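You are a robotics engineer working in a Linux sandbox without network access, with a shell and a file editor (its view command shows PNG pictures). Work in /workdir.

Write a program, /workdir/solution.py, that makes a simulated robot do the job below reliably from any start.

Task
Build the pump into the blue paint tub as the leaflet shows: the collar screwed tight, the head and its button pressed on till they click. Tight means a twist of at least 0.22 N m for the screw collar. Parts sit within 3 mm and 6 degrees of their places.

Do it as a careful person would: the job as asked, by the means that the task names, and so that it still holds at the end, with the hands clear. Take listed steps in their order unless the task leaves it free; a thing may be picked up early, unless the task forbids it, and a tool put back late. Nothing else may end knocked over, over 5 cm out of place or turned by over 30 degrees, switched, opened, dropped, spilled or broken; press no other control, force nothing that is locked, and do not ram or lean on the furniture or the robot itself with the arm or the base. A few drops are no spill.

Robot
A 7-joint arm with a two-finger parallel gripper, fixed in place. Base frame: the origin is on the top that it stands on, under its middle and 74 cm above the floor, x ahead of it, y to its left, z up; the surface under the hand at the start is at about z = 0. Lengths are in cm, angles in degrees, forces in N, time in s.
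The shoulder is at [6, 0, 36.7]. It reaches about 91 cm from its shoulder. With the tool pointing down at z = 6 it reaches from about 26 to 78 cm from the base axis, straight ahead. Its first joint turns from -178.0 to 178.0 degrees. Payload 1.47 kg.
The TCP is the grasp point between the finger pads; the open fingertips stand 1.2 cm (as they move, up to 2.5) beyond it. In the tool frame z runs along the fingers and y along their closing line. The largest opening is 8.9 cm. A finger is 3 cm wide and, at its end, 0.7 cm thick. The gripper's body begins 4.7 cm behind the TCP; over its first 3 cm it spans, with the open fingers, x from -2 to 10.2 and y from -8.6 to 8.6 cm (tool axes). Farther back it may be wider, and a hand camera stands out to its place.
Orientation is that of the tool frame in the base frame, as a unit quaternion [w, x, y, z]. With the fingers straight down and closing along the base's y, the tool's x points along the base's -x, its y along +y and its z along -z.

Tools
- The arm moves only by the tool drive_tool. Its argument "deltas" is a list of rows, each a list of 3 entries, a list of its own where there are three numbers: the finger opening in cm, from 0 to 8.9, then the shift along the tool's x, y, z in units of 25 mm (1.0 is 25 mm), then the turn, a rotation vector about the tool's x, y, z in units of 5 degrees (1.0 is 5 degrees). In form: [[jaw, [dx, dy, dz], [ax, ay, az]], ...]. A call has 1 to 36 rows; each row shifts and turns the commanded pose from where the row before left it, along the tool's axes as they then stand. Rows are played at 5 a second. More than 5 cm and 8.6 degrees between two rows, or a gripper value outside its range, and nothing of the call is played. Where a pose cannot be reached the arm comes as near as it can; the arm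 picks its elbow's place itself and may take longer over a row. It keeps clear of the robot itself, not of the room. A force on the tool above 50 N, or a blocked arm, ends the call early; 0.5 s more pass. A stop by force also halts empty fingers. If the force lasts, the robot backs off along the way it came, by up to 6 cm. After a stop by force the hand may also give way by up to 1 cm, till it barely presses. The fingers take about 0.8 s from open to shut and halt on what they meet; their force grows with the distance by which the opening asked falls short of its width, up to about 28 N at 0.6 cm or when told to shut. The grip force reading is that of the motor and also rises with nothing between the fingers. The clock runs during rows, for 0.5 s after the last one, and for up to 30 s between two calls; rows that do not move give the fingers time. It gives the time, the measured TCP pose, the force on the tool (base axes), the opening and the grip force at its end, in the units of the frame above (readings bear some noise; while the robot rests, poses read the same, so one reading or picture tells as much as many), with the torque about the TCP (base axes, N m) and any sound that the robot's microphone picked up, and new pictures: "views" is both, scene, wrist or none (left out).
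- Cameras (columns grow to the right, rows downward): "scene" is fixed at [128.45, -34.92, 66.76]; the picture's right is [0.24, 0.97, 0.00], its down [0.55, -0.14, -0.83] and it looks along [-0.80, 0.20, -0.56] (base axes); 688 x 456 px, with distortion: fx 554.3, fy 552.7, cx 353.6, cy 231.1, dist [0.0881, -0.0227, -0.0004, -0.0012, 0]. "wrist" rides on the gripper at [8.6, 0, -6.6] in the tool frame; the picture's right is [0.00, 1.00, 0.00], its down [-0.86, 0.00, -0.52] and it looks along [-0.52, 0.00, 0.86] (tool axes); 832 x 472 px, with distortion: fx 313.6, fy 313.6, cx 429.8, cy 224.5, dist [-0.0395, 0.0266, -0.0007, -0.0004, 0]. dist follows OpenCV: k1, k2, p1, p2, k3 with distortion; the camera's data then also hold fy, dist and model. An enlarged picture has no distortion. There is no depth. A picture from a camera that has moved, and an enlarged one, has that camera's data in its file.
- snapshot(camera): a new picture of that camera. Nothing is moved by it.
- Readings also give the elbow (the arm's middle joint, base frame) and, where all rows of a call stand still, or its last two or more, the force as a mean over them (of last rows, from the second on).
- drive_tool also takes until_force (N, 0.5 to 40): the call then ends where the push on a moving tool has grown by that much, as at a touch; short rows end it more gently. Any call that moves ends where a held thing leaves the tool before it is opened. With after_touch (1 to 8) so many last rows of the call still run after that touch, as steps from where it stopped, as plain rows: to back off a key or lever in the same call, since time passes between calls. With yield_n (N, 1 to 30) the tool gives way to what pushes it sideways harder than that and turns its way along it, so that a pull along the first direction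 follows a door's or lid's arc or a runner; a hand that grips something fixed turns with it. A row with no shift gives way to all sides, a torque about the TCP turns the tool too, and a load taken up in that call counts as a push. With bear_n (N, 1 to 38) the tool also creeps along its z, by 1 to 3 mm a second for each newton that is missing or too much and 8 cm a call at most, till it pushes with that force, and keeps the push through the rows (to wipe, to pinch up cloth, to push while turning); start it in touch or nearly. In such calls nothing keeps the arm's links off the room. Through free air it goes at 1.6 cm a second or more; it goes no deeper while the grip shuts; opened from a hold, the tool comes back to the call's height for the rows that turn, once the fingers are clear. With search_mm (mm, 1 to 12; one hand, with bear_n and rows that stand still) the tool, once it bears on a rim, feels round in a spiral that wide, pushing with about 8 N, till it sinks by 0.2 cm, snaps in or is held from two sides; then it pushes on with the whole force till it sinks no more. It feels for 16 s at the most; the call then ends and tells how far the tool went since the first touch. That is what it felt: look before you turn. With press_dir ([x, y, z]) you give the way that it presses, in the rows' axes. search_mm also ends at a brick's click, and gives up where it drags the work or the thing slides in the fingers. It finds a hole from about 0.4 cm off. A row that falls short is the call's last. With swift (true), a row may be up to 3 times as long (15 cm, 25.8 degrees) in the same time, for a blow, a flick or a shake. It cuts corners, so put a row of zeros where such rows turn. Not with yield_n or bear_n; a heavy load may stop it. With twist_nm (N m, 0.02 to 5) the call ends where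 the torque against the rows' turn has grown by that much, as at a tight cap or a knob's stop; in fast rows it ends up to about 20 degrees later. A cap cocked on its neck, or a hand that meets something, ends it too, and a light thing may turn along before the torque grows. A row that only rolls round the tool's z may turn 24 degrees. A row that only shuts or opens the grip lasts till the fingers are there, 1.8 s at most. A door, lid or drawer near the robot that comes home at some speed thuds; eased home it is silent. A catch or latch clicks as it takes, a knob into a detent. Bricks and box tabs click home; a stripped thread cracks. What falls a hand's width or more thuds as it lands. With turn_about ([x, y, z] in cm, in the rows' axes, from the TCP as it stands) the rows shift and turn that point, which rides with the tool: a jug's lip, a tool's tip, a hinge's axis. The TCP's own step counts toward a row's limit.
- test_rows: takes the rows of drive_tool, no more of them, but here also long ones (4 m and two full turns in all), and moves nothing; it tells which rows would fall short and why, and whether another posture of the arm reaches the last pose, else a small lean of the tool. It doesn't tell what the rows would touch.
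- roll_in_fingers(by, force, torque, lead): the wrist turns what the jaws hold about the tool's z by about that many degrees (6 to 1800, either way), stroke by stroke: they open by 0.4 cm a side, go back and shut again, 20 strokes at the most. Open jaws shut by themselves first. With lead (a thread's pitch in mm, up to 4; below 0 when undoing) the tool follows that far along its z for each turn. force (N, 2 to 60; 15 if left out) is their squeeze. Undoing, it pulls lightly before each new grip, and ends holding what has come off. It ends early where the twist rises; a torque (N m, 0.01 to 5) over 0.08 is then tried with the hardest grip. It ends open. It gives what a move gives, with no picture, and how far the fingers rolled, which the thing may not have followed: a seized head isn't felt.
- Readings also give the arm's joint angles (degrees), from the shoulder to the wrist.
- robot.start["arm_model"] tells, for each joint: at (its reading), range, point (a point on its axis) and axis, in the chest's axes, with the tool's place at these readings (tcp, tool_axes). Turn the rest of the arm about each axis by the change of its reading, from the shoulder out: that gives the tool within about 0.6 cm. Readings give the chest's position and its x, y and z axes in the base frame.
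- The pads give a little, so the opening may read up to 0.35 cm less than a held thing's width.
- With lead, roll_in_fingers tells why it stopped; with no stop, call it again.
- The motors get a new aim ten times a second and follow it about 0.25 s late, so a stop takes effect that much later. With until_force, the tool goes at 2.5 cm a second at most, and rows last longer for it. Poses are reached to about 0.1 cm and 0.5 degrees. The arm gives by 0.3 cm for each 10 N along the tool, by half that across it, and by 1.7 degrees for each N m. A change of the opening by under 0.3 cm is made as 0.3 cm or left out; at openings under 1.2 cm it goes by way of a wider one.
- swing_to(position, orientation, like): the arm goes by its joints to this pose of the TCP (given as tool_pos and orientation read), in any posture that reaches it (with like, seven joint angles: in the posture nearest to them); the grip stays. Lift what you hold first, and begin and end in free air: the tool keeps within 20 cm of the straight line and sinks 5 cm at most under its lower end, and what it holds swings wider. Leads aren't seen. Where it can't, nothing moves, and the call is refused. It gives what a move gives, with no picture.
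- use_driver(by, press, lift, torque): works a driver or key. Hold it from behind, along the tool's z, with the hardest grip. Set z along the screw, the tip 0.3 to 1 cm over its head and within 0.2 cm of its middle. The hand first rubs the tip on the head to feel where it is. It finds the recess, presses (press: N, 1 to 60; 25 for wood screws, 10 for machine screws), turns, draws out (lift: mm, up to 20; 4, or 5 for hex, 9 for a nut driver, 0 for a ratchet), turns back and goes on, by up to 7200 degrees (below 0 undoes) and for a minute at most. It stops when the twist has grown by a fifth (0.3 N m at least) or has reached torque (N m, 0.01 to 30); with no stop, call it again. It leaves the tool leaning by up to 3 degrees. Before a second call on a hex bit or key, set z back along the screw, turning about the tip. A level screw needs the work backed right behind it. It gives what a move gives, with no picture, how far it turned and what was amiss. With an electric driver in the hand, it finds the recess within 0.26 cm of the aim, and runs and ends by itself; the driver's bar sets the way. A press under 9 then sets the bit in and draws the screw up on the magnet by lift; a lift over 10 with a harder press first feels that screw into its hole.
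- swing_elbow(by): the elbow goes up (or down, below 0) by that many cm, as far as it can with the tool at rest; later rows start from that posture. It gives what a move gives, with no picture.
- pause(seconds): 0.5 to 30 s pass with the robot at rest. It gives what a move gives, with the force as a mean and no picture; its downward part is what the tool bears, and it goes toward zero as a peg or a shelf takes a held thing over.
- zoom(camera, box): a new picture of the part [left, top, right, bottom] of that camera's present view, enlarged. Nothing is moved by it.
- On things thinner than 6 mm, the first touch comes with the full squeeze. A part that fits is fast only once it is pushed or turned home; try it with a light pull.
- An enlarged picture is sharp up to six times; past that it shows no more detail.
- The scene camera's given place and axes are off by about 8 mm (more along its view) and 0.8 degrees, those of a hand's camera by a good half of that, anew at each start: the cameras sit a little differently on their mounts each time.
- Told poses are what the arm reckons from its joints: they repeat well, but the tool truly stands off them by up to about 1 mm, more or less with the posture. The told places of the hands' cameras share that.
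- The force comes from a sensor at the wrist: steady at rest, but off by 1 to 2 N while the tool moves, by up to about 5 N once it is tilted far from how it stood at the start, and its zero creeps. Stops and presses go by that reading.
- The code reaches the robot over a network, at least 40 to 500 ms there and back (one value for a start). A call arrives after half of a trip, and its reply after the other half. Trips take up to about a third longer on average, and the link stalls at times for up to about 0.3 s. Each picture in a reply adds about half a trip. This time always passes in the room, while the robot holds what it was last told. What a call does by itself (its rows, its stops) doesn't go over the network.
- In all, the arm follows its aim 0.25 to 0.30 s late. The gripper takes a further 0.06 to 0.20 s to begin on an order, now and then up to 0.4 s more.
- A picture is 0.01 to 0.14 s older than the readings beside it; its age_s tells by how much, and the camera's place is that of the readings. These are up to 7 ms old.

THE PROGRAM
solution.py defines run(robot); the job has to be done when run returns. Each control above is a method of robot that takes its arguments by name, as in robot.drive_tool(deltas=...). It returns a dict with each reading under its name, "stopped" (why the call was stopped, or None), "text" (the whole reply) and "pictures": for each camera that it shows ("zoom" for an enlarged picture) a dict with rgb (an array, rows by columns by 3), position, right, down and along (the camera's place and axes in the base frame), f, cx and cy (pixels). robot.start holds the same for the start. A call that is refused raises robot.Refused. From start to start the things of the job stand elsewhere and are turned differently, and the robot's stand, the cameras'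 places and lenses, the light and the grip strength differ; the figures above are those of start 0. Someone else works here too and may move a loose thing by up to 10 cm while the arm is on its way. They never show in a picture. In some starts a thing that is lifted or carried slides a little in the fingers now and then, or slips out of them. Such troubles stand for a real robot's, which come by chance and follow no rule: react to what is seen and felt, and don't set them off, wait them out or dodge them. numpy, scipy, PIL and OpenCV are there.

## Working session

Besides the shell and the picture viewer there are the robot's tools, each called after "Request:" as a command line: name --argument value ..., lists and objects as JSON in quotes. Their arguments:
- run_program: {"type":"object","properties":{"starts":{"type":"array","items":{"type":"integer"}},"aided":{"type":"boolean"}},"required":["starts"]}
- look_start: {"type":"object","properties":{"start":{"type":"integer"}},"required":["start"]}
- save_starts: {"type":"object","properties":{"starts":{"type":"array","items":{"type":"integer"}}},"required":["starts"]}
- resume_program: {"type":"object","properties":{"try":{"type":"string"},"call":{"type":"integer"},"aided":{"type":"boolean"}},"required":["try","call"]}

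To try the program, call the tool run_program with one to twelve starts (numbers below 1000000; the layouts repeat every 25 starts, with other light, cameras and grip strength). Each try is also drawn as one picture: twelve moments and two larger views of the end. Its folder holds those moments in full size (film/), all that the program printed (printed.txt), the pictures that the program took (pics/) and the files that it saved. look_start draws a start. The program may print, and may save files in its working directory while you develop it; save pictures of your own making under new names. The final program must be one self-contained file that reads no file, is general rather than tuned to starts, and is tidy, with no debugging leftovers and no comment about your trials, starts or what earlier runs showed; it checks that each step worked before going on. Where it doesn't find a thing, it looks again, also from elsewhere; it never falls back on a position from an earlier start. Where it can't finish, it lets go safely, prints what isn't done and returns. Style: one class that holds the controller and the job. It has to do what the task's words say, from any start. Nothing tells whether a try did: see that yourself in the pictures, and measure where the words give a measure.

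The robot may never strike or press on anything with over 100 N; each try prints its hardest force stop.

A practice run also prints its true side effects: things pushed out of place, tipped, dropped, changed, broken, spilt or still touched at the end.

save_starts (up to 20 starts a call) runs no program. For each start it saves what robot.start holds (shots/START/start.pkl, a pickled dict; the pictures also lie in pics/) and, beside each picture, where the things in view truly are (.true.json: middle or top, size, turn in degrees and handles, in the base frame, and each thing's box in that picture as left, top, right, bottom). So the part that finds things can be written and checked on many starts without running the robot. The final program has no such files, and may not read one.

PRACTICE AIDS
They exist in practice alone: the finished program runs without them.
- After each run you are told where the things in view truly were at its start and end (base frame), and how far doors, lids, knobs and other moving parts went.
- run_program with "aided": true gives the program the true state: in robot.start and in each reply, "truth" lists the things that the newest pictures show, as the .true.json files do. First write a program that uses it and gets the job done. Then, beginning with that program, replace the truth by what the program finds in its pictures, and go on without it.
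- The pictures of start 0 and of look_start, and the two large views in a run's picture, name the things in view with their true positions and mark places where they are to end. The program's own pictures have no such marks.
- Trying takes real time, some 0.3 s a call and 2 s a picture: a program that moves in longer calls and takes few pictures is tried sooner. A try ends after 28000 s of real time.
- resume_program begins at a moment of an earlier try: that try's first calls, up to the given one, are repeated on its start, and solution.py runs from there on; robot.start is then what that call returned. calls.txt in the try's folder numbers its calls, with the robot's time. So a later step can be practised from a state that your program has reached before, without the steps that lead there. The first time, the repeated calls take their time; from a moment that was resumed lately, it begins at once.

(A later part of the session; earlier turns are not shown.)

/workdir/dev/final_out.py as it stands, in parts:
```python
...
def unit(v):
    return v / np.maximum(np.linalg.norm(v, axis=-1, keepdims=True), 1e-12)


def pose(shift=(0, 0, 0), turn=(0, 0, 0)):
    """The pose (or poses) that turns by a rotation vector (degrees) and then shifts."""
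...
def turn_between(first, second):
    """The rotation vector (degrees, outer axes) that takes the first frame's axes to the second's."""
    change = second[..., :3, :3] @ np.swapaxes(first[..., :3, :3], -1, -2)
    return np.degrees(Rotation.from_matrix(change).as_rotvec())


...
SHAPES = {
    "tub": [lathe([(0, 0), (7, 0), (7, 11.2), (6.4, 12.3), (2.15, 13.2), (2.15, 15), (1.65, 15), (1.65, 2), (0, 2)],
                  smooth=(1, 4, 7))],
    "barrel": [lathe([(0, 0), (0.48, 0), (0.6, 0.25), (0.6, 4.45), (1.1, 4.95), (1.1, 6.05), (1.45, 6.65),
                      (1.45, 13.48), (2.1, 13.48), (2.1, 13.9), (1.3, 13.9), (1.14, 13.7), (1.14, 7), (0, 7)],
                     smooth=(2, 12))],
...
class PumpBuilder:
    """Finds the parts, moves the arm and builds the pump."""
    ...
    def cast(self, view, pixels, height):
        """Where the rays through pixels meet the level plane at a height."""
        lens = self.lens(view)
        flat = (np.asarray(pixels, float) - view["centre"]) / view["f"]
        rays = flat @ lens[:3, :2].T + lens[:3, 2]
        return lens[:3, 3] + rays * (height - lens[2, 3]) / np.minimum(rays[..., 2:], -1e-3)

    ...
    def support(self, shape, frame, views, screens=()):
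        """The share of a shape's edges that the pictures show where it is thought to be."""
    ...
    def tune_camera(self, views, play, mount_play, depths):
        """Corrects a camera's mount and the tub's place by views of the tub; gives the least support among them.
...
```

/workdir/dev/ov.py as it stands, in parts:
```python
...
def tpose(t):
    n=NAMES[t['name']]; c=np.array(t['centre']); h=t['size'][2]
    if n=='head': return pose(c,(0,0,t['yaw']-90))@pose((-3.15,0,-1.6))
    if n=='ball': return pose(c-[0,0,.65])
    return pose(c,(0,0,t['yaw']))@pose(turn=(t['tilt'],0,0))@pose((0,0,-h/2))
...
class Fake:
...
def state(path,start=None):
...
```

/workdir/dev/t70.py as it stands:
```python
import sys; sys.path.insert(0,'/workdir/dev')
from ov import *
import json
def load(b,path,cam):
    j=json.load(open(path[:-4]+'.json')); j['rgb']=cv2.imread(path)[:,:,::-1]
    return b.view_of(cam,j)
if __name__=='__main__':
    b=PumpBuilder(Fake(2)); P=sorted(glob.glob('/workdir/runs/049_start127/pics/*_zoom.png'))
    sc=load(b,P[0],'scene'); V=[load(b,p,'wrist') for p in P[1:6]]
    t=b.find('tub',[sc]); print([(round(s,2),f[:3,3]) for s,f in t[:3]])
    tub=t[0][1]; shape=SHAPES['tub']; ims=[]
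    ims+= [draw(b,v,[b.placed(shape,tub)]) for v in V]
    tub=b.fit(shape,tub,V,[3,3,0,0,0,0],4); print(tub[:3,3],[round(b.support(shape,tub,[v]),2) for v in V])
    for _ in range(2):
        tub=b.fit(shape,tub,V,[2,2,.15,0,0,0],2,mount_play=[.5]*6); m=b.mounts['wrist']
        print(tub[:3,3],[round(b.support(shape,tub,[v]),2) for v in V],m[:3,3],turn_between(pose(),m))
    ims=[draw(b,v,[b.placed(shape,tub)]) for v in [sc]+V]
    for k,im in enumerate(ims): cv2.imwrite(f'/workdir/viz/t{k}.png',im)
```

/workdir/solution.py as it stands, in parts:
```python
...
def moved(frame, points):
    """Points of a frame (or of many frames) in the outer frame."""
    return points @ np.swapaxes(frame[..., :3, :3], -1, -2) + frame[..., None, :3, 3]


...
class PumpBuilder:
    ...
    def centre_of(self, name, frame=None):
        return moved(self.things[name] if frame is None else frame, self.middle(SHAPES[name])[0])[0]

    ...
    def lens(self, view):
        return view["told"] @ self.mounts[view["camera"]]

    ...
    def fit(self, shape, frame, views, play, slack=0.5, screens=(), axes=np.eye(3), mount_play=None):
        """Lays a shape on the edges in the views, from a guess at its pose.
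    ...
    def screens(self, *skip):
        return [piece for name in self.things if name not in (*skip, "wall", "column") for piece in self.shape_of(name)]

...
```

```bash
cd /workdir && sed -n 330,468p solution.py; grep -n "def look_at" -B22 -A48 solution.py
```

```text
        self.tool[:3, :3] = Rotation.from_quat(np.roll(reply["orientation"], -1)).as_matrix()
        self.clicked |= any(word in str(reply.get("heard")) for word in ("snap", "click"))
        if self.held:
            self.things[self.held] = self.tool @ self.hold
        return reply

    def drive(self, rows, **stops):
        """Plays rows of (shift, turn) in the tool's axes; tells whether something stopped them."""
        deltas = [[self.opening, (shift / 2.5).tolist(), (turn / 5).tolist()] for shift, turn in np.array(rows, float)]
        self.note(self.robot.drive_tool(deltas=deltas, **stops))
        self.check_hold()
        return bool(self.reading["stopped"])

    def check_hold(self):
        if self.held and abs(self.reading["gripper_width"] - self.width) > 0.4:
            raise Setback(f"the {self.held} slipped in the fingers or out of them")

    def glide(self, target, speed=10, **stops):
        """Moves the tool in a straight line at a speed (cm/s); tells whether something stopped it."""
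        shift, turn = target[:3, 3] - self.tool[:3, 3], turn_between(self.tool, target)
        count = int(np.ceil(max(np.linalg.norm(shift) / (speed / 5), np.linalg.norm(turn) / 7, 0.1)))
        axes = (pose(turn=np.outer(np.arange(count) / count, turn)) @ self.tool)[:, :3, :3]
        rows = np.array([shift, turn]) @ axes / count
        return any(self.drive(rows[first:first + 36], **stops) for first in range(0, count, 36))

    def settle(self, target):
        """Moves the tool to a pose and takes up what is left; tells whether something stopped it."""
        for _ in range(3):
            off = np.linalg.norm(target[:3, 3] - self.tool[:3, 3]), np.linalg.norm(turn_between(self.tool, target))
            if off[0] < 0.04 and off[1] < 0.3:
                break
            if self.glide(target):
                return True
        return False

    def set_fingers(self, opening):
        self.opening = float(np.clip(opening, 0, 8.9))
        self.drive([STILL, STILL])

    def ways_out(self, angles):
        """Ways from a posture into free air, as lists of postures: none, up, back, aside, and with the arm drawn in."""
        def lifted(start, by):
            return start + by * np.array([0, -1, 0, 0, 0, np.cos(np.radians(start[4])), 0])

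        tool = self.chain(angles[None])[0][0]
        shifts = np.vstack([10 * UP, -12 * tool[:3, 2], 5 * level(np.arange(0, 360, 45.0)) + 4 * UP])
        above, behind, *around = self.postures(pose(shifts) @ tool, angles)[0]
        halfway = (angles + around) / 2
        aside = around[np.argmax(self.path_room(np.array(around)) + 2 * self.path_room(halfway))]
        drawn_in = np.r_[angles[0], DRAWN_IN, angles[6]]
        ways = [[], [lifted(angles, 10)], [lifted(angles, 22)], [above], [behind], [aside], [lifted(angles, 38)],
                [above, lifted(above, 22)], [aside, lifted(aside, 22)], [behind, drawn_in], [above, drawn_in],
                [aside, drawn_in]]
        low, high = self.model["range"].T
        return [way for way in ways if all(np.all((stop > low + 1) & (stop < high - 1)) for stop in way)]

    def route(self, goal):
        """Postures on a clear way to a posture: straight by the joints, or with the arm raised in between."""
        ends = np.array([self.angles, goal])
        tips, room_at_ends = self.chain(ends)[0][:, :3, 3], self.path_room(ends)

        @functools.lru_cache(None)
        def leg(start, end):
            path = np.linspace(start, end, int(abs(np.subtract(end, start)).max() / 2.5) + 3)
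            return self.path_room(path), np.linalg.norm(self.chain(path)[0][:, None, :3, 3] - tips, axis=2)

        pairs = itertools.product(enumerate(self.ways_out(self.angles)), enumerate(self.ways_out(goal)))
        pairs = sorted(pairs, key=lambda pair: pair[0][0] + pair[1][0])
        routes = [away + back[::-1] + [goal] for (_, away), (_, back) in pairs]
        for margin, growth in ((2.5, 0.1), (1.2, 0.03), (0.5, 0.0)):
            for stops in routes:
                legs = (leg(tuple(start), tuple(end)) for start, end in zip([self.angles] + stops, stops))
                if all(np.all(room > np.minimum(margin, (room_at_ends - 0.2 + growth * apart).min(1)))
                       for room, apart in legs):
                    return stops
        return None

    def swing_once(self, frame, angles):
        """One swing by the joints to a pose and its posture; tells whether the robot took it."""
        turn = np.roll(Rotation.from_matrix(frame[:3, :3]).as_quat(), 1).tolist()
        try:
            self.note(self.robot.swing_to(position=frame[:3, 3].tolist(), orientation=turn, like=angles.tolist()))
        except self.robot.Refused:
            return False
        if self.reading["stopped"]:
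            raise Setback(f"the arm was stopped on its way ({self.reading['stopped']})")
        self.check_hold()
        return True

    def swing(self, stops, target):
        """Swings the arm through free air by these postures to a pose; tells whether it got there.

        A swing that is long, or that the robot refuses, is split in two.
        """
        path = list(stops)
        for _ in range(60):
            length = abs(path[0] - self.angles)
            frame = target if len(path) == 1 else self.chain(path[0][None])[0][0]
            if length[:6].max() < 75 and self.swing_once(frame, path[0]):
                path.pop(0)
            elif length.max() > 50:
                path.insert(0, (path[0] + self.angles) / 2)
            else:
                break
            if not path:
                self.note(self.robot.pause(seconds=0.5))
                return True
        return False

    def travel_to_best(self, frames, angles, cost):
        """Takes the tool to the cheapest of some poses that it has a clear way to."""
        for index in np.argsort(cost)[:min(8, np.isfinite(cost).sum())]:
            stops = self.route(angles[index])
            if stops and self.swing(stops, frames[index]):
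                return
        raise Setback("no clear way for the arm")

    def travel(self, target, angles):
        self.travel_to_best([target], [angles], np.zeros(1))

    # Shapes

    @staticmethod
    def distance(shape, points):
        """The distance of points (in the shape's frame) from the shape; below 0 inside it."""
        least = np.inf
        for piece in shape:
            local = (points - piece["frame"][:3, 3]) @ piece["frame"][:3, :3]
            if "profile" in piece:
                cell = np.stack([local[..., 2] + 1, np.hypot(local[..., 0], local[..., 1])], -1) / GRAIN
                nearest = np.clip(cell + 0.5, 0, np.array(piece["depth"].shape) - 1).astype(int)
                beyond = np.maximum(np.linalg.norm(cell - nearest, axis=-1) - 1, 0)
                gap = piece["depth"][nearest[..., 0], nearest[..., 1]] + 0.9 * GRAIN * beyond
            else:
                across = (local[..., 1:] @ piece["normals"].T - (piece["section"] * piece["normals"]).sum(1)).max(-1)
                along = abs(local[..., 0]) - piece["half"]
                gap = np.where((across > 0) & (along > 0), np.hypot(across, along), np.maximum(across, along))
            least = np.minimum(least, gap)
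        return least
1223-
1224-    def hand_shape(self):
1225-        """The fingers and the gripper's body where they are now, as far as they hide things."""
1226-        half = (GRIPS[self.held][0] if self.held else self.reading["gripper_width"]) / 2
1227-        tip = fingertip(2 * half)
1228-        finger = prism([(half, tip - 7), (half + 4.2, tip - 7), (half + 0.75, tip), (half, tip)], 1.55)
1229-        return self.placed([finger, dict(finger, frame=spin(180)), slab(3.8, -6, 6, -24, -4.7)], self.tool)
1230-
1231-    def zoom_on(self, camera, point, radius):
1232-        """An enlarged picture of what lies within a radius of a point."""
1233-        whole = self.cameras[camera]
1234-        if camera == "wrist":
1235-            whole = dict(whole, told=self.tool @ whole["told"])
1236-        size = np.array(whole["rgb"].shape[1::-1])
1237-        half = size * np.clip(radius * self.scale(whole, point) / size[1], 1 / 12, 1 / 2)
1238-        centre = np.clip(self.project(whole, point), half, size - half)
1239-        reply = self.robot.zoom(camera=camera, box=np.r_[centre - half, centre + half].round().astype(int).tolist())
1240-        return dict(self.view_of(camera, reply["pictures"]["zoom"]), hand=self.hand_shape())
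1241-
1242-    def both_views(self, point, radius):
1243-        return [self.zoom_on("wrist", point, radius), self.zoom_on("scene", point, radius + 2.5)]
1244-
1245:    def look_at(self, point, radius, distance, slant=0, side=None, yaw=None, skip=()):
1246-        """Takes the hand's camera to a distance from a point and gives its picture of it.
1247-
1248-        As far as the arm and the room allow, it looks from slant off the vertical, from the heading side, and with
1249-        the hand turned to yaw. Things other than those in skip are kept out of the line of sight.
1250-        """
1251-        mount = self.cameras["wrist"]["told"] @ self.mounts["wrist"]
1252-        yaws, tilts = grid(np.arange(0, 360, 20), np.arange(-32, 77, 12))
1253-        frames = hand_frame(yaws, tilts)
1254-        outward = -frames[:, :3, :3] @ mount[:3, :3] @ unit(np.array([0, -0.27, 1]))
1255-        eyes = point + distance * outward
1256-        frames[:, :3, 3] = eyes - frames[:, :3, :3] @ mount[:3, 3]
1257-        angles, cost = self.rate(frames, self.opening, 0)
1258-        cost += ((np.degrees(np.arccos(outward[:, 2])) - slant) / 12) ** 2 + abs(angles - self.angles).max(1) / 150
1259-        cost += 20 * self.blocked(self.screens(*skip, self.held), point, eyes)
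1260-        cost += np.where(self.hand_room(frames, self.opening) > 2.5, 0, np.inf)
1261-        cost += 0 if side is None else (wrapped(heading(outward) - side) / 30) ** 2
1262-        cost += 0 if yaw is None else (wrapped(yaws - yaw) / 20) ** 2
1263-        self.travel_to_best(frames, angles, cost)
1264-        return self.zoom_on("wrist", point, radius)
1265-
1266-    def sweep(self, around, radius, slant=0):
1267-        """Pictures that between them show the table within a radius of a point, as far as the arm reaches."""
1268-        x, y = grid(np.arange(-12, 97, 6.0), np.arange(-96, 97, 6.0))
1269-        spots = np.c_[x, y, 0 * x + 1.5]
1270-        free = self.room(spots[:, None], 0.0, (*STEPS, *RACKS)) > 1
1271-        spots = spots[free & (abs(np.hypot(x, y) - 57) < 41) & (np.hypot(x - around[0], y - around[1]) < radius)]
1272-        views = []
1273-        for _ in range(14):
1274-            apart = np.linalg.norm(spots[:, None] - spots, axis=2)
1275-            crowd = (apart < 24).sum(1)
1276-            if crowd.max(initial=0) < (3 if views else 1):
1277-                break
1278-            aim = (crowd - 0.02 * (apart * (apart < 24)).sum(1) / crowd).argmax()
1279-            seen = apart[aim] < 9
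1280-            with contextlib.suppress(Setback):
1281-                views.append(self.look_at(spots[aim], 22, 52, slant, skip=STEPS))
1282-                eye = self.lens(views[-1])[:3, 3]
1283-                seen |= self.sees(views[-1], spots, 12) & ~self.blocked(self.screens(*STEPS, *RACKS), spots, eye)
1284-            spots = spots[~seen]
1285-        return views
1286-
1287-    def standing_aside(self):
1288-        """Leaves the arm where it is, then draws it in and turns it aside, ever farther; tells if it has moved."""
1289-        start = self.angles
1290-        yield False
1291-        for turn in (0, 35, -35, 70, -70):
1292-            goal = np.r_[start[0] + turn, DRAWN_IN, start[6]]
1293-            with contextlib.suppress(Setback):
```

```bash
cd /workdir && nproc; ls runs | wc -l; for d in runs/*; do n=$(ls $d/*_pick_*.pkl 2>/dev/null | wc -l); p=$(ls $d/pics/*_zoom.png 2>/dev/null | wc -l); echo -n "$(basename $d):$n/$p "; done; echo; grep -n "tuned\|def tune_camera" dev/p[0-9]*_*.py; cat dev/build.py; cat dev/final.py; cat dev/ed.py
```

```text
2
257
002_start0:0/4 003_start15:0/0 004_start15:0/0 005_start9:0/0 006_start14:0/0 007_start9:0/0 008_start0:0/0 008_start1:0/0 008_start2:0/0 008_start3:0/0 008_start4:0/0 008_start5:0/0 008_start6:0/0 008_start7:0/0 008_start8:0/0 008_start9:0/0 009_start10:0/0 009_start11:0/0 009_start12:0/0 009_start13:0/0 009_start14:0/0 009_start15:0/0 009_start16:0/0 009_start17:0/0 009_start18:0/0 009_start19:0/0 010_start14:0/0 011_start14:0/0 012_start14:0/0 013_start14:0/0 014_start14:8/0 015_start14:0/0 016_start0:19/0 016_start1:9/0 016_start10:5/0 016_start5:9/0 017_start0:9/0 017_start10:9/0 017_start27:7/0 017_start28:10/0 017_start32:10/0 017_start34:10/0 017_start44:11/0 017_start5:9/0 018_start11:5/0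 018_start12:5/0 018_start27:13/0 018_start6:8/0 018_start7:3/0 018_start8:8/0 019_start27:11/0 019_start38:10/0 019_start40:9/0 019_start41:9/0 019_start42:11/0 019_start43:9/0 020_start42:0/0 021_start29:11/0 021_start31:18/0 021_start33:18/0 021_start36:1/0 021_start37:19/0 021_start39:20/0 022_start25:0/0 022_start26:0/0 023_start0:0/0 024_start29:0/0 025_start54:10/0 025_start56:10/0 025_start58:9/0 025_start61:10/0 025_start62:9/0 025_start64:9/0 026_start58:3/0 027_start58:6/0 028_start30:10/0 028_start35:11/0 028_start52:10/0 028_start53:9/0 028_start57:9/0 028_start59:9/0 028_start63:9/0 028_start65:9/0 029_start50:8/0 029_start51:10/0 029_start55:9/0 029_start60:9/0 029_start66:9/0 029_start67:10/0 029_start68:0/0 029_start69:9/0 029_start76:9/0 029_start77:1/0 029_start83:1/0 029_start87:10/0 030_start100:10/0 030_start50:10/0 030_start68:1/0 030_start75:9/0 030_start77:10/0 030_start79:1/0 030_start81:1/0 030_start83:9/0 030_start85:9/0 030_start86:1/0 030_start89:0/0 030_start90:10/0 031_start78:4/0 031_start80:9/0 031_start82:9/0 031_start84:10/0 031_start88:9/0 031_start91:9/0 031_start93:9/0 031_start94:10/0 032_start78:1/0 033_start35:0/0 034_start35:0/122 035_start84:0/45 035_start91:0/43 036_start84:0/37 036_start91:0/35 037_start101:0/128 037_start103:0/122 037_start20:0/135 037_start21:0/122 037_start22:0/132 037_start23:0/126 037_start24:0/127 037_start92:0/125 039_start20:0/0 040_start45:1/152 040_start46:10/127 040_start47:1/171 040_start48:10/127 040_start49:9/129 040_start70:11/134 040_start73:9/122 040_start74:6/90 041_start74:5/61 042_start74:2/140 043_start74:2/17 044_start74:11/38 045_start49:0/23 046_start120:10/126 046_start71:10/137 046_start72:10/129 046_start95:10/126 046_start96:10/127 046_start97:10/131 046_start98:12/154 046_start99:9/123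 047_start102:11/129 047_start104:11/151 047_start105:10/133 047_start106:9/122 047_start107:9/122 047_start108:10/125 047_start109:10/143 047_start110:9/121 048_start111:0/125 048_start112:0/138 048_start113:0/126 048_start114:0/122 048_start115:0/121 048_start116:0/122 048_start117:0/125 048_start118:0/135 049_start119:0/122 049_start121:0/123 049_start122:0/126 049_start123:0/156 049_start124:0/129 049_start125:0/127 049_start126:0/102 049_start127:0/42 050_start126:1/25 050_start127:2/28 050_start71:1/28 051_start126:0/17 052_start126:1/27 053_start128:11/143 053_start129:7/210 053_start130:9/124 053_start131:10/144 053_start132:10/127 053_start133:9/123 053_start134:11/138 053_start135:9/122 054_start129:0/128 055_start129:11/89 056_start136:9/122 056_start137:9/125 056_start138:9/122 056_start139:9/127 056_start140:10/130 056_start141:9/124 056_start142:11/132 056_start143:10/129 057_start144:0/122 057_start145:0/126 057_start146:0/134 057_start147:0/127 057_start148:0/128 057_start149:0/132 057_start150:0/120 057_start151:0/128 058_start109:0/11 059_start109:0/141 060_start138:0/60 061_start152:0/125 061_start153:0/123 061_start154:0/129 061_start155:0/143 061_start156:0/124 061_start157:0/128 061_start158:0/126 061_start159:0/125 062_start160:0/123 062_start161:0/134 062_start162:0/151 062_start163:0/121 062_start164:0/126 062_start165:0/130 062_start166:0/122 062_start167:0/145 063_start162:9/128 063_start168:11/143 063_start169:10/135 063_start170:10/128 064_start162:6/49 064_start168:3/36 065_start171:0/142 065_start172:0/126 065_start173:0/124 065_start174:0/127 065_start175:0/121 065_start176:0/140 065_start177:0/125 065_start178:0/130 066_start179:0/124 066_start180:0/125 066_start181:0/135 066_start182:0/123 066_start183:0/132 066_start184:0/127 066_start185:0/140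 066_start186:0/121 067_start187:0/131 067_start188:0/125 067_start189:0/49 067_start190:0/125 067_start191:0/125 068_start192:0/127 068_start193:0/126 068_start194:0/123 068_start195:0/129 
dev/p7_look.py:95:    def tune_camera(self, views, play, mount_play, depths):
dev/p7_look.py:109:        self.report("tuned", [shown] + [trial[0] for trial in trials])  # dev
dev/p7_look.py:112:    def tune_cameras(self):
import glob, os
src=''.join(open(f).read() for f in sorted(glob.glob('/workdir/dev/p[0-9]*_*.py')))
if not os.path.exists('/workdir/dev/pump.py') or open('/workdir/dev/pump.py').read()!=src: open('/workdir/dev/pump.py','w').write(src)
import glob, sys, re
src=''.join(open(f).read() for f in sorted(glob.glob('/workdir/dev/p[0-9]*_*.py')))
src=''.join(l for l in src.splitlines(True) if not l.rstrip().endswith('# dev'))
out=sys.argv[1] if len(sys.argv)>1 else '/workdir/dev/final_out.py'
open(out,'w').write(src)
for i,l in enumerate(src.splitlines(),1):
    if len(l)>120: print(i,len(l),l.strip()[:100])
compile(src,out,'exec'); print('ok',len(src.splitlines()),'lines')
def sub(p,*pairs):
    s=open(p).read()
    for a,b in pairs:
        assert s.count(a)==1,(p,a,s.count(a)); s=s.replace(a,b)
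    open(p,'w').write(s)
def cut(p,a,b,new):
    s=open(p).read(); i=s.index(a); j=s.index(b,i) if b else len(s); open(p,'w').write(s[:i]+new+s[j:])
```

```bash
cd /workdir && cat > dev/t92.py <<'E'
import sys; sys.path.insert(0,'/workdir/dev')
from t70 import *
import re
shape=SHAPES['tub']
def tuning(run,b):
    P=sorted(glob.glob(run+'/pics/*_zoom.png'),key=lambda p:int(os.path.basename(p).split('_')[0]))
    if not os.path.exists(run+'/pics/000_scene.json'): return
    sc=np.array(json.load(open(run+'/pics/000_scene.json'))['position'])
    S=[np.linalg.norm(np.array(json.load(open(p[:-4]+'.json'))['position'])-sc)<.5 for p in P[:30]]
    for k in range(5,len(S)):
        if S[k] and not any(S[k-5:k]): return [load(b,p,'wrist') for p in P[k-5:k]]
def rough(b,V):
    # point nearest to the lines of sight through the pictures' centres
    A=np.zeros((3,3)); y=np.zeros(3)
    for v in V:
        o=v['told'][:3,3]; d=unit(b.cast(v,np.array(v['rgb'].shape[1::-1])/2,0)-o); M=np.eye(3)-np.outer(d,d); A+=M; y+=M@o
    return pose(np.linalg.solve(A,y)*[1,1,0])
if __name__=='__main__':
    part=int(sys.argv[1]); out={}; seen=set(); runs=[]
    for run in sorted(glob.glob('/workdir/runs/0[3-6]*'),key=lambda r:(-len(glob.glob(r+'/*_pick_*.pkl')),r)):
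        k=int(run.split('start')[1])
        if k not in seen and len(glob.glob(run+'/pics/*_zoom.png'))>40 and open(run+'/calls.txt').readline().startswith('1 ') and run[-12:-9] not in('041','044','055','060','064'): seen.add(k); runs.append(run)
    for run in runs[part::2]:
        b=PumpBuilder(Fake(2)); V=tuning(run,b)
        if not V: print(run,'no views'); continue
        b.things['tub']=r=rough(b,V); b.report=lambda *a:0
        b.tune_camera(V,[2,2,.15,0,0,0],[.5]*6,(0,-1,1,-2,2)); m=b.mounts['wrist']; tub=b.things['tub']
        sup=[b.support(shape,tub,[v]) for v in V]
        out[run]=dict(rough=r,mount=m,tub=tub,sup=sup)
        print(os.path.basename(run),np.round(sup,2),tub[:3,3],m[:3,3],turn_between(pose(),m),flush=True)
    pickle.dump(out,open(f'/workdir/dev/tunA{part}.pkl','wb'))
E
export OMP_NUM_THREADS=1; python -c "import sys; sys.path.insert(0,'dev'); import ov"; (python dev/t92.py 0 > /tmp/a0.txt 2>&1 & python dev/t92.py 1 > /tmp/a1.txt 2>&1; wait); cat /tmp/a0.txt /tmp/a1.txt | sort | cut -c1-130
```

```text
/workdir/runs/034_start35 no views
035_start84 [0.58 0.82 0.96 0.82 0.95] [41.58 36.17  0.11] [-0.51  0.08 -0.42] [-0.06 -0.16  0.7 ]
035_start91 [0.82 0.77 0.79 0.71 0.89] [47.92 30.82  0.07] [-0.07 -0.25  0.09] [0.07 0.12 0.41]
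037_start101 [0.94 0.77 0.86 0.87 0.9 ] [51.82 22.86  0.07] [0.79 0.6  0.53] [-0.05 -0.28 -0.25]
037_start103 [0.97 0.78 0.91 0.81 0.88] [47.91 21.14 -0.04] [ 0.17 -0.51  0.45] [ 0.2  -0.27 -0.03]
037_start20 [0.96 0.74 0.95 0.79 0.94] [50.    7.43  0.04] [-0.15 -0.19  0.24] [0.19 0.16 0.21]
037_start21 [0.95 0.83 0.93 0.86 0.96] [41.88 20.59  0.02] [ 0.54  0.16 -0.07] [-0.49  0.31 -0.03]
037_start22 [0.99 0.84 0.91 0.75 0.94] [42.96 35.27  0.  ] [ 0.37 -0.36 -0.24] [ 0.41  0.39 -0.42]
037_start23 [0.93 0.74 0.89 0.74 0.96] [43.29 24.59  0.04] [0.26 0.41 0.28] [-0.1  -0.01  0.31]
037_start24 [0.98 0.73 0.93 0.8  0.99] [ 42.53 -14.01   0.1 ] [0.25 0.3  0.37] [ 0.16  0.55 -0.39]
037_start92 [0.89 0.73 0.85 0.74 0.89] [44.85  8.45 -0.  ] [-0.14  0.56 -0.45] [-0.18 -0.55  0.09]
040_start45 [0.91 0.73 0.91 0.79 0.91] [49.83  7.22  0.04] [-0.33  0.15 -0.18] [ 0.01  0.32 -0.19]
040_start46 [0.94 0.79 0.83 0.81 0.97] [41.96 20.57  0.04] [-0.36  0.22  0.38] [0.21 0.14 0.37]
040_start47 [0.91 0.84 0.91 0.81 0.96] [42.92 35.17  0.01] [ 0.08 -0.35 -0.24] [ 0.11  0.34 -0.12]
040_start48 [0.96 0.77 0.79 0.73 0.97] [43.29 24.76  0.06] [ 0.28  0.02 -0.14] [-0.1  -0.15 -0.3 ]
040_start49 [0.95 0.83 0.79 0.82 0.97] [ 42.6  -14.16  -0.03] [ 0.32 -0.41  0.03] [-0.27  0.29 -0.56]
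040_start70 [0.96 0.64 0.82 0.8  0.97] [49.85  7.27  0.08] [0.18 0.36 0.95] [-0.08 -0.1   0.22]
040_start73 [0.95 0.77 0.78 0.77 0.94] [43.31 24.78  0.04] [-0.25 -0.15 -0.1 ] [-0.12  0.39 -0.54]
040_start74 [0.9  0.77 0.96 0.72 0.96] [ 42.61 -14.03  -0.16] [ 0.01 -0.28 -0.67] [ 0.01  0.39 -0.63]
046_start120 [0.97 0.74 0.95 0.77 0.94] [49.89  7.5   0.09] [ 0.48  0.41 -0.15] [-0.01  0.06 -0.14]
046_start71 [0.97 0.71 0.9  0.79 0.91] [42.04 20.63  0.09] [-0.29 -0.15 -0.11] [-0.06 -0.12  0.46]
046_start72 [0.84 0.82 0.84 0.85 0.83] [43.   35.1   0.02] [-0.45  0.03  0.26] [0.08 0.13 0.44]
046_start95 [0.98 0.76 0.89 0.82 0.93] [50.06  7.27  0.  ] [ 0.17  0.19 -0.11] [-0.46  0.52 -0.52]
046_start96 [0.99 0.88 0.9  0.81 0.95] [41.91 20.69  0.08] [ 0.01 -0.06  0.82] [0.18 0.13 0.25]
046_start97 [0.91 0.83 0.87 0.76 0.92] [42.93 35.16  0.05] [ 0.17 -0.14 -0.65] [ 0.08 -0.21  0.38]
046_start98 [0.97 0.85 0.81 0.87 0.97] [43.36 24.77 -0.03] [-0.43 -0.25 -0.72] [ 0.08 -0.24 -0.38]
046_start99 [0.97 0.84 0.87 0.73 0.98] [ 42.33 -14.03   0.05] [0.04 0.32 0.91] [ 0.63  0.27 -0.66]
047_start102 [0.96 0.83 0.96 0.86 0.96] [44.35 24.   -0.01] [ 0.08 -0.11 -0.4 ] [ 0.05  0.02 -0.3 ]
047_start104 [0.94 0.78 0.89 0.87 0.9 ] [42.38 31.55 -0.03] [ 0.29 -0.07  0.33] [ 0.03 -0.79  0.75]
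047_start105 [0.94 0.84 0.85 0.78 0.97] [30.01 31.35 -0.04] [-0.08  0.09  0.09] [ 0.45  0.33 -0.6 ]
047_start106 [0.97 0.72 0.97 0.82 0.98] [53.73 15.89 -0.01] [ 0.5   0.07 -0.45] [ 0.07 -0.18  0.56]
047_start107 [0.94 0.68 0.73 0.78 0.92] [41.07 12.51  0.04] [0.21 0.03 0.01] [ 0.21 -0.01  0.43]
047_start108 [0.95 0.73 0.85 0.81 0.95] [ 57.06 -16.7    0.01] [-0.45  0.02  0.07] [ 0.15  0.2  -0.47]
047_start109 [0.99 0.84 0.96 0.8  0.98] [41.69 36.3   0.01] [0.35 0.04 0.15] [-0.07 -0.12 -0.01]
047_start110 [0.96 0.8  0.93 0.87 0.95] [ 54.21 -11.97   0.02] [ 0.13  0.27 -0.13] [-0.4  -0.13  0.33]
048_start111 [0.96 0.8  0.97 0.84 0.96] [62.21 -8.85 -0.04] [-0.13  0.14  0.06] [ 0.28  0.13 -0.38]
048_start112 [0.97 0.83 0.94 0.76 0.93] [57.93 -6.67  0.02] [ 0.25 -0.11 -0.09] [ 0.33  0.48 -0.46]
048_start113 [0.91 0.81 0.84 0.84 0.91] [44.69 18.38  0.18] [ 0.02 -0.26 -0.6 ] [0.5  0.42 0.08]
048_start114 [0.97 0.86 0.83 0.81 0.98] [37.89 16.48  0.03] [-0.1  -0.41  0.1 ] [ 0.    0.36 -0.01]
048_start115 [0.97 0.79 0.93 0.78 0.96] [ 50.42 -15.5    0.01] [-0.13 -0.17  0.31] [ 0.46 -0.39  0.2 ]
048_start116 [0.89 0.8  0.87 0.7  0.94] [48.02 30.83 -0.06] [0.58 0.06 0.75] [ 0.19  0.34 -0.49]
048_start117 [0.95 0.82 0.85 0.8  0.96] [44.81  8.35  0.1 ] [0.01 0.   0.12] [ 0.3  -0.52  0.3 ]
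048_start118 [0.96 0.63 0.92 0.55 0.96] [41.93 29.66  0.06] [-0.54  0.24  0.35] [-0.   -0.06  1.34]
049_start119 [0.94 0.7  0.94 0.77 0.97] [44.1  20.69  0.05] [ 0.45  0.12 -0.45] [-0.26  0.    0.24]
049_start121 [0.89 0.81 0.91 0.75 0.9 ] [41.93 20.44  0.01] [-0.1  -0.24  0.01] [-0.1   0.09  0.33]
049_start122 [0.97 0.69 0.95 0.62 0.96] [42.93 35.21  0.09] [ 0.16  0.05 -0.08] [-0.25  0.13  0.65]
049_start123 [0.98 0.86 0.75 0.83 0.98] [43.3  24.79  0.07] [-0.26  0.3  -0.07] [-0.28 -0.18  0.03]
049_start124 [0.98 0.77 0.82 0.62 0.98] [ 42.39 -13.96   0.03] [-0.18 -0.05  0.02] [-0.11 -0.06 -0.74]
049_start125 [0.97 0.79 0.86 0.83 0.94] [ 40.72 -32.75  -0.07] [-0.57 -0.59  0.34] [-0.08  0.38  0.56]
049_start126 [0.95 0.81 0.94 0.77 0.95] [51.96 22.72 -0.  ] [-0.13 -0.38  0.36] [ 0.18  0.09 -0.75]
049_start127 [0.98 0.73 0.79 0.85 0.94] [44.41 23.93  0.01] [-0.41 -0.26 -1.68] [-0.05 -0.25  0.77]
053_start128 [0.93 0.82 0.94 0.78 0.99] [47.75 21.08  0.09] [-0.21  0.26  0.79] [-0.14 -0.04  0.51]
053_start129 [0.96 0.78 0.86 0.85 0.95] [42.43 31.62  0.1 ] [-0.21 -0.11  0.65] [-0.17  0.09 -0.39]
053_start130 [0.98 0.79 0.91 0.73 0.97] [30.16 31.44  0.04] [ 0.29  0.13 -0.55] [0.26 0.35 0.11]
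053_start131 [0.84 0.41 0.84 0.68 0.8 ] [53.8  16.09 -0.35] [-0.07  0.03  0.15] [ 0.24 -0.46  1.61]
053_start132 [0.92 0.85 0.86 0.8  0.96] [41.06 12.51  0.02] [-0.16  0.34 -0.23] [-0.09  0.03 -0.24]
053_start133 [0.97 0.88 0.92 0.81 0.92] [ 57.17 -16.86   0.06] [-0.18  0.1  -0.49] [-0.55  0.28  0.28]
053_start134 [0.95 0.8  0.86 0.7  0.97] [41.76 36.21  0.04] [-0.43 -0.05 -0.09] [-0.16  0.22 -0.41]
053_start135 [0.93 0.8  0.93 0.85 0.96] [ 54.38 -11.98   0.01] [ 0.29  0.43 -0.04] [0.15 0.01 0.34]
056_start136 [0.96 0.74 0.81 0.74 0.92] [62.22 -8.81 -0.01] [-0.13 -0.11  0.35] [-0.6   0.55 -0.32]
056_start137 [0.91 0.8  0.88 0.76 0.94] [57.88 -6.74  0.01] [ 0.16 -0.29  0.41] [ 0.52  0.24 -0.81]
056_start138 [0.97 0.78 0.89 0.84 0.96] [44.86 18.6   0.05] [-0.24  0.16  0.26] [-0.13 -0.2  -0.43]
056_start139 [0.9  0.83 0.86 0.73 0.93] [37.76 16.44 -0.02] [ 0.26  0.37 -0.08] [0.12 0.16 0.16]
056_start140 [0.94 0.8  0.88 0.85 0.91] [ 50.32 -15.73  -0.01] [ 0.32  0.35 -0.15] [ 0.11  0.14 -0.29]
056_start141 [0.97 0.8  0.91 0.78 0.98] [48.06 30.92  0.02] [-0.01  0.31 -0.2 ] [ 0.36 -0.01 -0.49]
056_start142 [0.98 0.78 0.85 0.78 0.95] [44.73  8.4   0.02] [-0.2  -0.03 -0.53] [ 0.21 -0.44  0.87]
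056_start143 [0.92 0.81 0.93 0.87 0.92] [41.85 29.69  0.05] [0.28 0.61 0.32] [ 0.22  0.37 -0.33]
057_start144 [0.88 0.81 0.81 0.72 0.96] [44.14 20.63  0.03] [-0.75  0.72  0.85] [ 0.44  0.   -0.29]
057_start145 [0.89 0.72 0.83 0.8  0.9 ] [49.98  7.22  0.06] [-0.15  0.33  0.19] [0.   0.04 0.4 ]
057_start146 [0.93 0.76 0.9  0.75 0.96] [42.   20.66  0.13] [ 0.18  0.37 -0.34] [-0.48  0.5  -0.16]
057_start147 [0.88 0.69 0.81 0.79 0.94] [43.11 35.34  0.06] [-0.08  0.25  0.51] [ 0.18 -0.5   0.42]
057_start148 [0.99 0.8  0.91 0.81 0.99] [43.25 24.53  0.1 ] [0.03 0.11 0.3 ] [-0.08 -0.06  0.42]
057_start149 [0.98 0.71 0.92 0.77 0.98] [ 42.28 -14.16   0.1 ] [0.06 0.19 1.  ] [ 0.3  -0.26  0.55]
057_start150 [0.98 0.75 0.9  0.84 0.97] [ 40.59 -32.76   0.04] [ 0.21  0.07 -0.52] [-0.32 -0.42  0.42]
057_start151 [0.99 0.85 0.92 0.86 0.96] [51.92 22.7   0.01] [ 0.05  0.46 -0.32] [ 0.38 -0.05  0.06]
061_start152 [0.9  0.87 0.9  0.87 0.95] [44.23 23.92  0.03] [-0.02  0.36 -0.33] [-0.19  0.07 -0.41]
061_start153 [0.99 0.77 0.85 0.74 0.98] [47.7  21.19  0.02] [ 0.04  0.   -0.44] [-0.07  0.22 -0.33]
061_start154 [0.95 0.75 0.96 0.87 0.96] [42.19 31.75  0.05] [0.63 0.06 0.58] [ 0.25 -0.36  0.08]
061_start155 [0.95 0.87 0.9  0.79 0.97] [30.12 31.32  0.04] [-0.11  0.36 -0.32] [0.22 0.2  0.22]
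061_start156 [0.98 0.75 0.82 0.72 0.98] [53.58 15.86 -0.01] [-0.04 -0.16  0.03] [ 0.51 -0.12 -0.36]
061_start157 [0.98 0.85 0.96 0.82 0.98] [41.13 12.54  0.04] [ 0.36 -0.47  1.39] [-0.05  0.06 -0.41]
061_start158 [0.87 0.84 0.84 0.76 0.91] [ 57.07 -16.79   0.04] [ 0.36 -0.32  0.27] [0.02 0.08 0.13]
061_start159 [0.97 0.84 0.95 0.8  0.97] [41.77 36.23  0.04] [-0.14 -0.05  0.16] [-0.17  0.05 -0.72]
062_start160 [0.94 0.76 0.88 0.83 0.92] [ 54.44 -11.99   0.06] [ 0.07 -0.34  0.3 ] [-0.15  0.34 -0.4 ]
062_start161 [0.96 0.73 0.83 0.76 0.95] [62.05 -8.85 -0.07] [ 0.15 -0.17  0.15] [-0.38 -0.17 -0.1 ]
062_start163 [0.94 0.8  0.87 0.83 0.96] [44.75 18.62  0.  ] [-0.15 -0.24  0.18] [ 0.28 -0.33 -0.3 ]
062_start164 [0.97 0.85 0.94 0.8  0.98] [37.6  16.43  0.11] [ 0.41  0.   -0.22] [-0.04  0.43  0.19]
062_start165 [0.95 0.56 0.86 0.68 0.96] [ 50.3  -15.68   0.12] [ 0.34  0.   -1.74] [ 0.4   0.06 -1.29]
062_start166 [0.98 0.82 0.94 0.78 0.98] [48.09 30.85  0.07] [0.45 0.13 0.5 ] [ 0.25  0.56 -0.72]
062_start167 [0.98 0.75 0.88 0.78 0.96] [44.81  8.46  0.02] [ 0.53 -0.01  1.1 ] [0.46 0.17 0.03]
063_start162 [0.96 0.82 0.86 0.73 0.92] [57.77 -6.69  0.21] [-0.17  0.09  0.41] [-0.46  0.4  -0.52]
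063_start168 [0.98 0.81 0.92 0.87 0.95] [41.79 29.71  0.02] [ 0.03  0.09 -0.44] [0.2  0.05 0.19]
063_start169 [0.98 0.78 0.9  0.72 0.97] [44.01 20.74 -0.05] [-0.02  0.32  0.18] [-0.06 -0.4   0.34]
063_start170 [0.85 0.74 0.82 0.77 0.91] [49.9   7.34  0.05] [ 0.17 -0.46  0.53] [-0.11 -0.09  0.94]
065_start171 [0.95 0.74 0.89 0.75 0.87] [41.91 20.43  0.22] [-0.34 -0.47 -1.01] [ 0.11  0.6  -0.38]
065_start172 [0.98 0.86 0.89 0.82 0.98] [43.04 35.23  0.04] [ 0.16 -0.17  0.22] [-0.19 -0.25 -0.03]
065_start173 [0.94 0.71 0.94 0.79 0.96] [43.25 24.75  0.03] [-0.08  0.6   0.84] [ 0.02  0.44 -0.37]
065_start174 [0.96 0.76 0.87 0.75 0.99] [ 42.35 -14.04   0.02] [-0.17  0.07  0.57] [-0.5   0.2  -0.35]
065_start175 [0.96 0.76 0.89 0.85 0.95] [ 40.73 -32.79   0.09] [ 0.12  0.14 -1.31] [ 0.26  0.12 -0.36]
065_start176 [0.94 0.75 0.87 0.8  0.98] [51.82 22.86  0.07] [ 0.48 -0.07  1.2 ] [-0.19 -0.22  0.54]
065_start177 [0.92 0.86 0.9  0.85 0.93] [44.23 24.05  0.11] [-0.05  0.13  0.33] [-0.45 -0.11 -0.23]
065_start178 [0.96 0.82 0.89 0.76 0.98] [47.85 21.11  0.01] [ 0.25 -0.13 -0.2 ] [0.38 0.22 0.25]
066_start179 [0.93 0.79 0.9  0.88 0.96] [42.41 31.54 -0.06] [-0.09  0.16  0.21] [-0.3 -0.1 -0.1]
066_start180 [0.95 0.81 0.91 0.74 0.95] [30.03 31.42 -0.03] [ 0.09  0.22 -0.57] [-0.27 -0.23  0.6 ]
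066_start181 [0.98 0.81 0.86 0.77 0.98] [53.46 16.03 -0.05] [-0.02  0.02 -1.  ] [-0.12  0.14  0.33]
066_start182 [0.99 0.85 0.94 0.84 0.96] [41.15 12.44  0.05] [-0.09  0.07  0.76] [ 0.47  0.2  -0.49]
066_start183 [0.95 0.79 0.91 0.84 0.94] [ 57.12 -16.79  -0.02] [-0.23 -0.04  0.11] [ 0.05 -0.13 -0.7 ]
066_start184 [0.92 0.67 0.85 0.71 0.95] [41.55 36.25  0.05] [-0.08  0.22  0.47] [-0.07 -0.43 -0.18]
066_start185 [0.95 0.8  0.88 0.84 0.9 ] [ 54.27 -12.06  -0.06] [ 0.21  0.1  -0.39] [-0.16 -0.15  0.22]
066_start186 [0.94 0.78 0.85 0.83 0.93] [62.19 -8.8  -0.03] [ 0.03  0.07 -0.01] [-0.33  0.61 -0.58]
067_start187 [0.97 0.84 0.89 0.73 0.97] [57.85 -6.59 -0.01] [-0.17  0.22 -0.41] [0.08 0.15 0.52]
067_start188 [0.97 0.79 0.81 0.82 0.93] [44.71 18.43  0.  ] [ 0.19 -0.54 -0.31] [ 0.05 -0.66 -0.33]
067_start189 [0.79 0.33 0.92 0.77 0.24] [37.72 16.53  0.16] [-0.21  0.02 -0.72] [-0.12  1.31 -2.07]
067_start190 [0.94 0.85 0.9  0.79 0.95] [ 50.14 -15.65   0.05] [ 0.14  0.31 -0.65] [ 0.17 -0.31  0.59]
067_start191 [0.94 0.84 0.9  0.75 0.95] [47.89 30.85  0.07] [ 0.   -0.02 -0.9 ] [ 0.63 -0.2   0.07]
068_start192 [0.97 0.78 0.81 0.73 0.98] [44.88  8.36  0.01] [-0.13  0.23 -1.45] [ 0.44  0.49 -0.48]
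068_start193 [0.93 0.77 0.91 0.84 0.96] [41.84 29.67  0.07] [ 0.36  0.37 -0.17] [-0.03  0.35  0.04]
068_start194 [0.96 0.79 0.93 0.76 0.98] [44.14 20.74  0.03] [0.37 0.58 0.28] [-0.2  -0.25  0.9 ]
068_start195 [0.95 0.81 0.93 0.84 0.97] [49.88  7.18  0.09] [ 0.14  0.25 -0.15] [-0.52 -0.29 -0.16]
```

```bash
cd /workdir && grep -n "    def measure" -A22 solution.py | head -70; cat > dev/t93.py <<'E'
import sys; sys.path.insert(0,'/workdir/dev')
from t92 import *
A={}
for k in (0,1): A.update(pickle.load(open(f'/workdir/dev/tunA{k}.pkl','rb')))
if __name__=='__main__':
    part=int(sys.argv[1]); out={}
    for run in sorted(A)[part::2]:
        b=PumpBuilder(Fake(2)); V=tuning(run,b); b.mounts['wrist']=A[run]['mount']; tub=A[run]['tub']
        F=[b.fit(shape,tub,[v],[1,1,1,1,1,0],.5) for v in V]
        sup=[b.support(shape,f,[v]) for f,v in zip(F,V)]
        out[run]=dict(told=np.array([v['told'] for v in V]),seen=np.array([np.linalg.inv(b.lens(v))@f for f,v in zip(F,V)]),sup=sup)
    pickle.dump(out,open(f'/workdir/dev/tunC{part}.pkl','wb'))
E
export OMP_NUM_THREADS=1; (python dev/t93.py 0 & python dev/t93.py 1; wait)
cat > dev/t94.py <<'E'
# part poses in the camera's frame from close views of aided runs, with the truth
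import sys; sys.path.insert(0,'/workdir/dev')
from t93 import *
part=int(sys.argv[1]); out={}
for run in sorted(A)[part::2]:
    L=[]
    for p in sorted(glob.glob(run+'/v*_pick_*.pkl')+glob.glob(run+'/v*_loc_*.pkl')):
        kind,n=os.path.basename(p)[:-4].split('_')[1:3]
        if n not in('bush','collar','sleeve','button','piston'): continue
        b,V,truth=state(p); v=V[0]
        if n not in truth or truth[n]['tilt']>1 or v['camera']!='wrist' or b.held: continue
        T=tpose(truth[n]); F=b.fit(SHAPES[n],T,[v],[1,1,1,.3,.3,0],.5,b.screens(n)); s=b.support(SHAPES[n],F,[v],b.screens(n))
        if s>.6: L.append((kind,n,v['told'],moved(np.linalg.inv(b.lens(v)),b.centre_of(n,F))[0],b.centre_of(n,T)))
    if L: out[run]=L
pickle.dump(out,open(f'/workdir/dev/tunE{part}.pkl','wb'))
E
(python dev/t94.py 0 & python dev/t94.py 1; wait); ls -la dev/tun*.pkl
```

```text
1453:    def measure(self, shape, frame, views, play, slack, screens, axes=np.eye(3)):
1454-        """Fits a shape to those of the views that show it; gives its pose and the best view's support."""
1455-        fitted = self.fit(shape, frame, views, play, slack, screens, axes)
1456-        supports = [self.support(shape, fitted, [view], screens) for view in views]
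1457-        if len(views) > 1 and min(supports) < 0.3:
1458-            options = [self.measure(shape, frame, [view], play, slack, screens, axes) for view in views]
1459-            return max(options, key=lambda option: option[1])
1460-        return fitted, max(supports)
1461-
1462:    def measure_part(self, name, frame, views, play, slack):
1463-        """Fits a part to the views; the head also at other turns about its axis, till its spout fits too."""
1464-        shape, screens, best = SHAPES[name], self.screens(name), (-1.0, None, 0.0)
1465-        if name != "head":
1466-            return self.measure(shape, frame, views, play, slack, screens)
1467-        for turn in sorted(np.arange(-180, 180, 4.0), key=abs):
1468-            if best[0] < max(0.45, 0.7 - abs(turn) / 100):
1469-                fitted, shown = self.measure(shape, frame @ spin(turn), views, play, slack, screens)
1470-                hiding = screens + self.placed(shape[:1], fitted)
1471-                spout = max(self.support(shape[1:], fitted, [view], hiding) for view in views)
1472-                best = max(best, (min(shown, spout) - abs(turn) / 1000, fitted, shown), key=lambda each: each[0])
1473-        return best[1:]
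1474-
1475-    def shift_stack(self, shift):
1476-        for name in self.built:
1477-            self.things[name] = pose(shift * [1, 1, 0]) @ self.things[name]
1478-
1479:    def measure_stack(self, views, slack):
1480-        """The shift of the tub, with what is built into it, from where the map has it; and the support for that."""
1481-        shape = [piece for name in self.built if name not in IN_BORE for piece in self.shape_of(name)]
1482-        frame, shown = self.measure(shape, pose(), views, [0.5, 0.5, 0, 0, 0, 0], slack, self.screens(*self.built))
1483-        return frame[:3, 3], shown
1484-
1485-    def follow_tub(self):
1486-        """Makes sure by the scene camera that the tub still stands where it did, and finds it anew if not."""
1487-        tub = self.things["tub"][:3, 3]
1488-        shift, shown = self.measure_stack([self.zoom_on("scene", tub + 10 * UP, 12)], 0.6)
1489-        if shown > 0.3 and abs(shift).max() < 0.5:
1490-            return
1491-        for distance, radius, slant in ((45, 20, 0), (34, 11, 25), (52, 30, 15), (34, 11, 25)):
1492-            view = self.look_at(self.things["tub"][:3, 3] + 9 * UP, radius, distance, slant, skip=[*STEPS, "tub"])
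1493-            shift, shown = self.measure_stack([view], 1.0)
1494-            if shown > 0.45:
1495-                self.shift_stack(shift)
1496-                return
1497-            stack = {name: self.things.pop(name) for name in self.built}
1498-            found = self.find("tub", [view])
1499-            self.things.update(stack)
1500-            if found and found[0][0] > 0.5:
1501-                self.shift_stack(found[0][1][:3, 3] - self.things["tub"][:3, 3])
-rw-r--r-- 1 agent agent 33762 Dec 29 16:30 dev/tunA0.pkl
-rw-r--r-- 1 agent agent 33759 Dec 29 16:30 dev/tunA1.pkl
-rw-r--r-- 1 agent agent 85212 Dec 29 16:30 dev/tunC0.pkl
-rw-r--r-- 1 agent agent 85211 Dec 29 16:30 dev/tunC1.pkl
-rw-r--r-- 1 agent agent 72198 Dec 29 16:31 dev/tunE0.pkl
-rw-r--r-- 1 agent agent 78977 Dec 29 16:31 dev/tunE1.pkl
```

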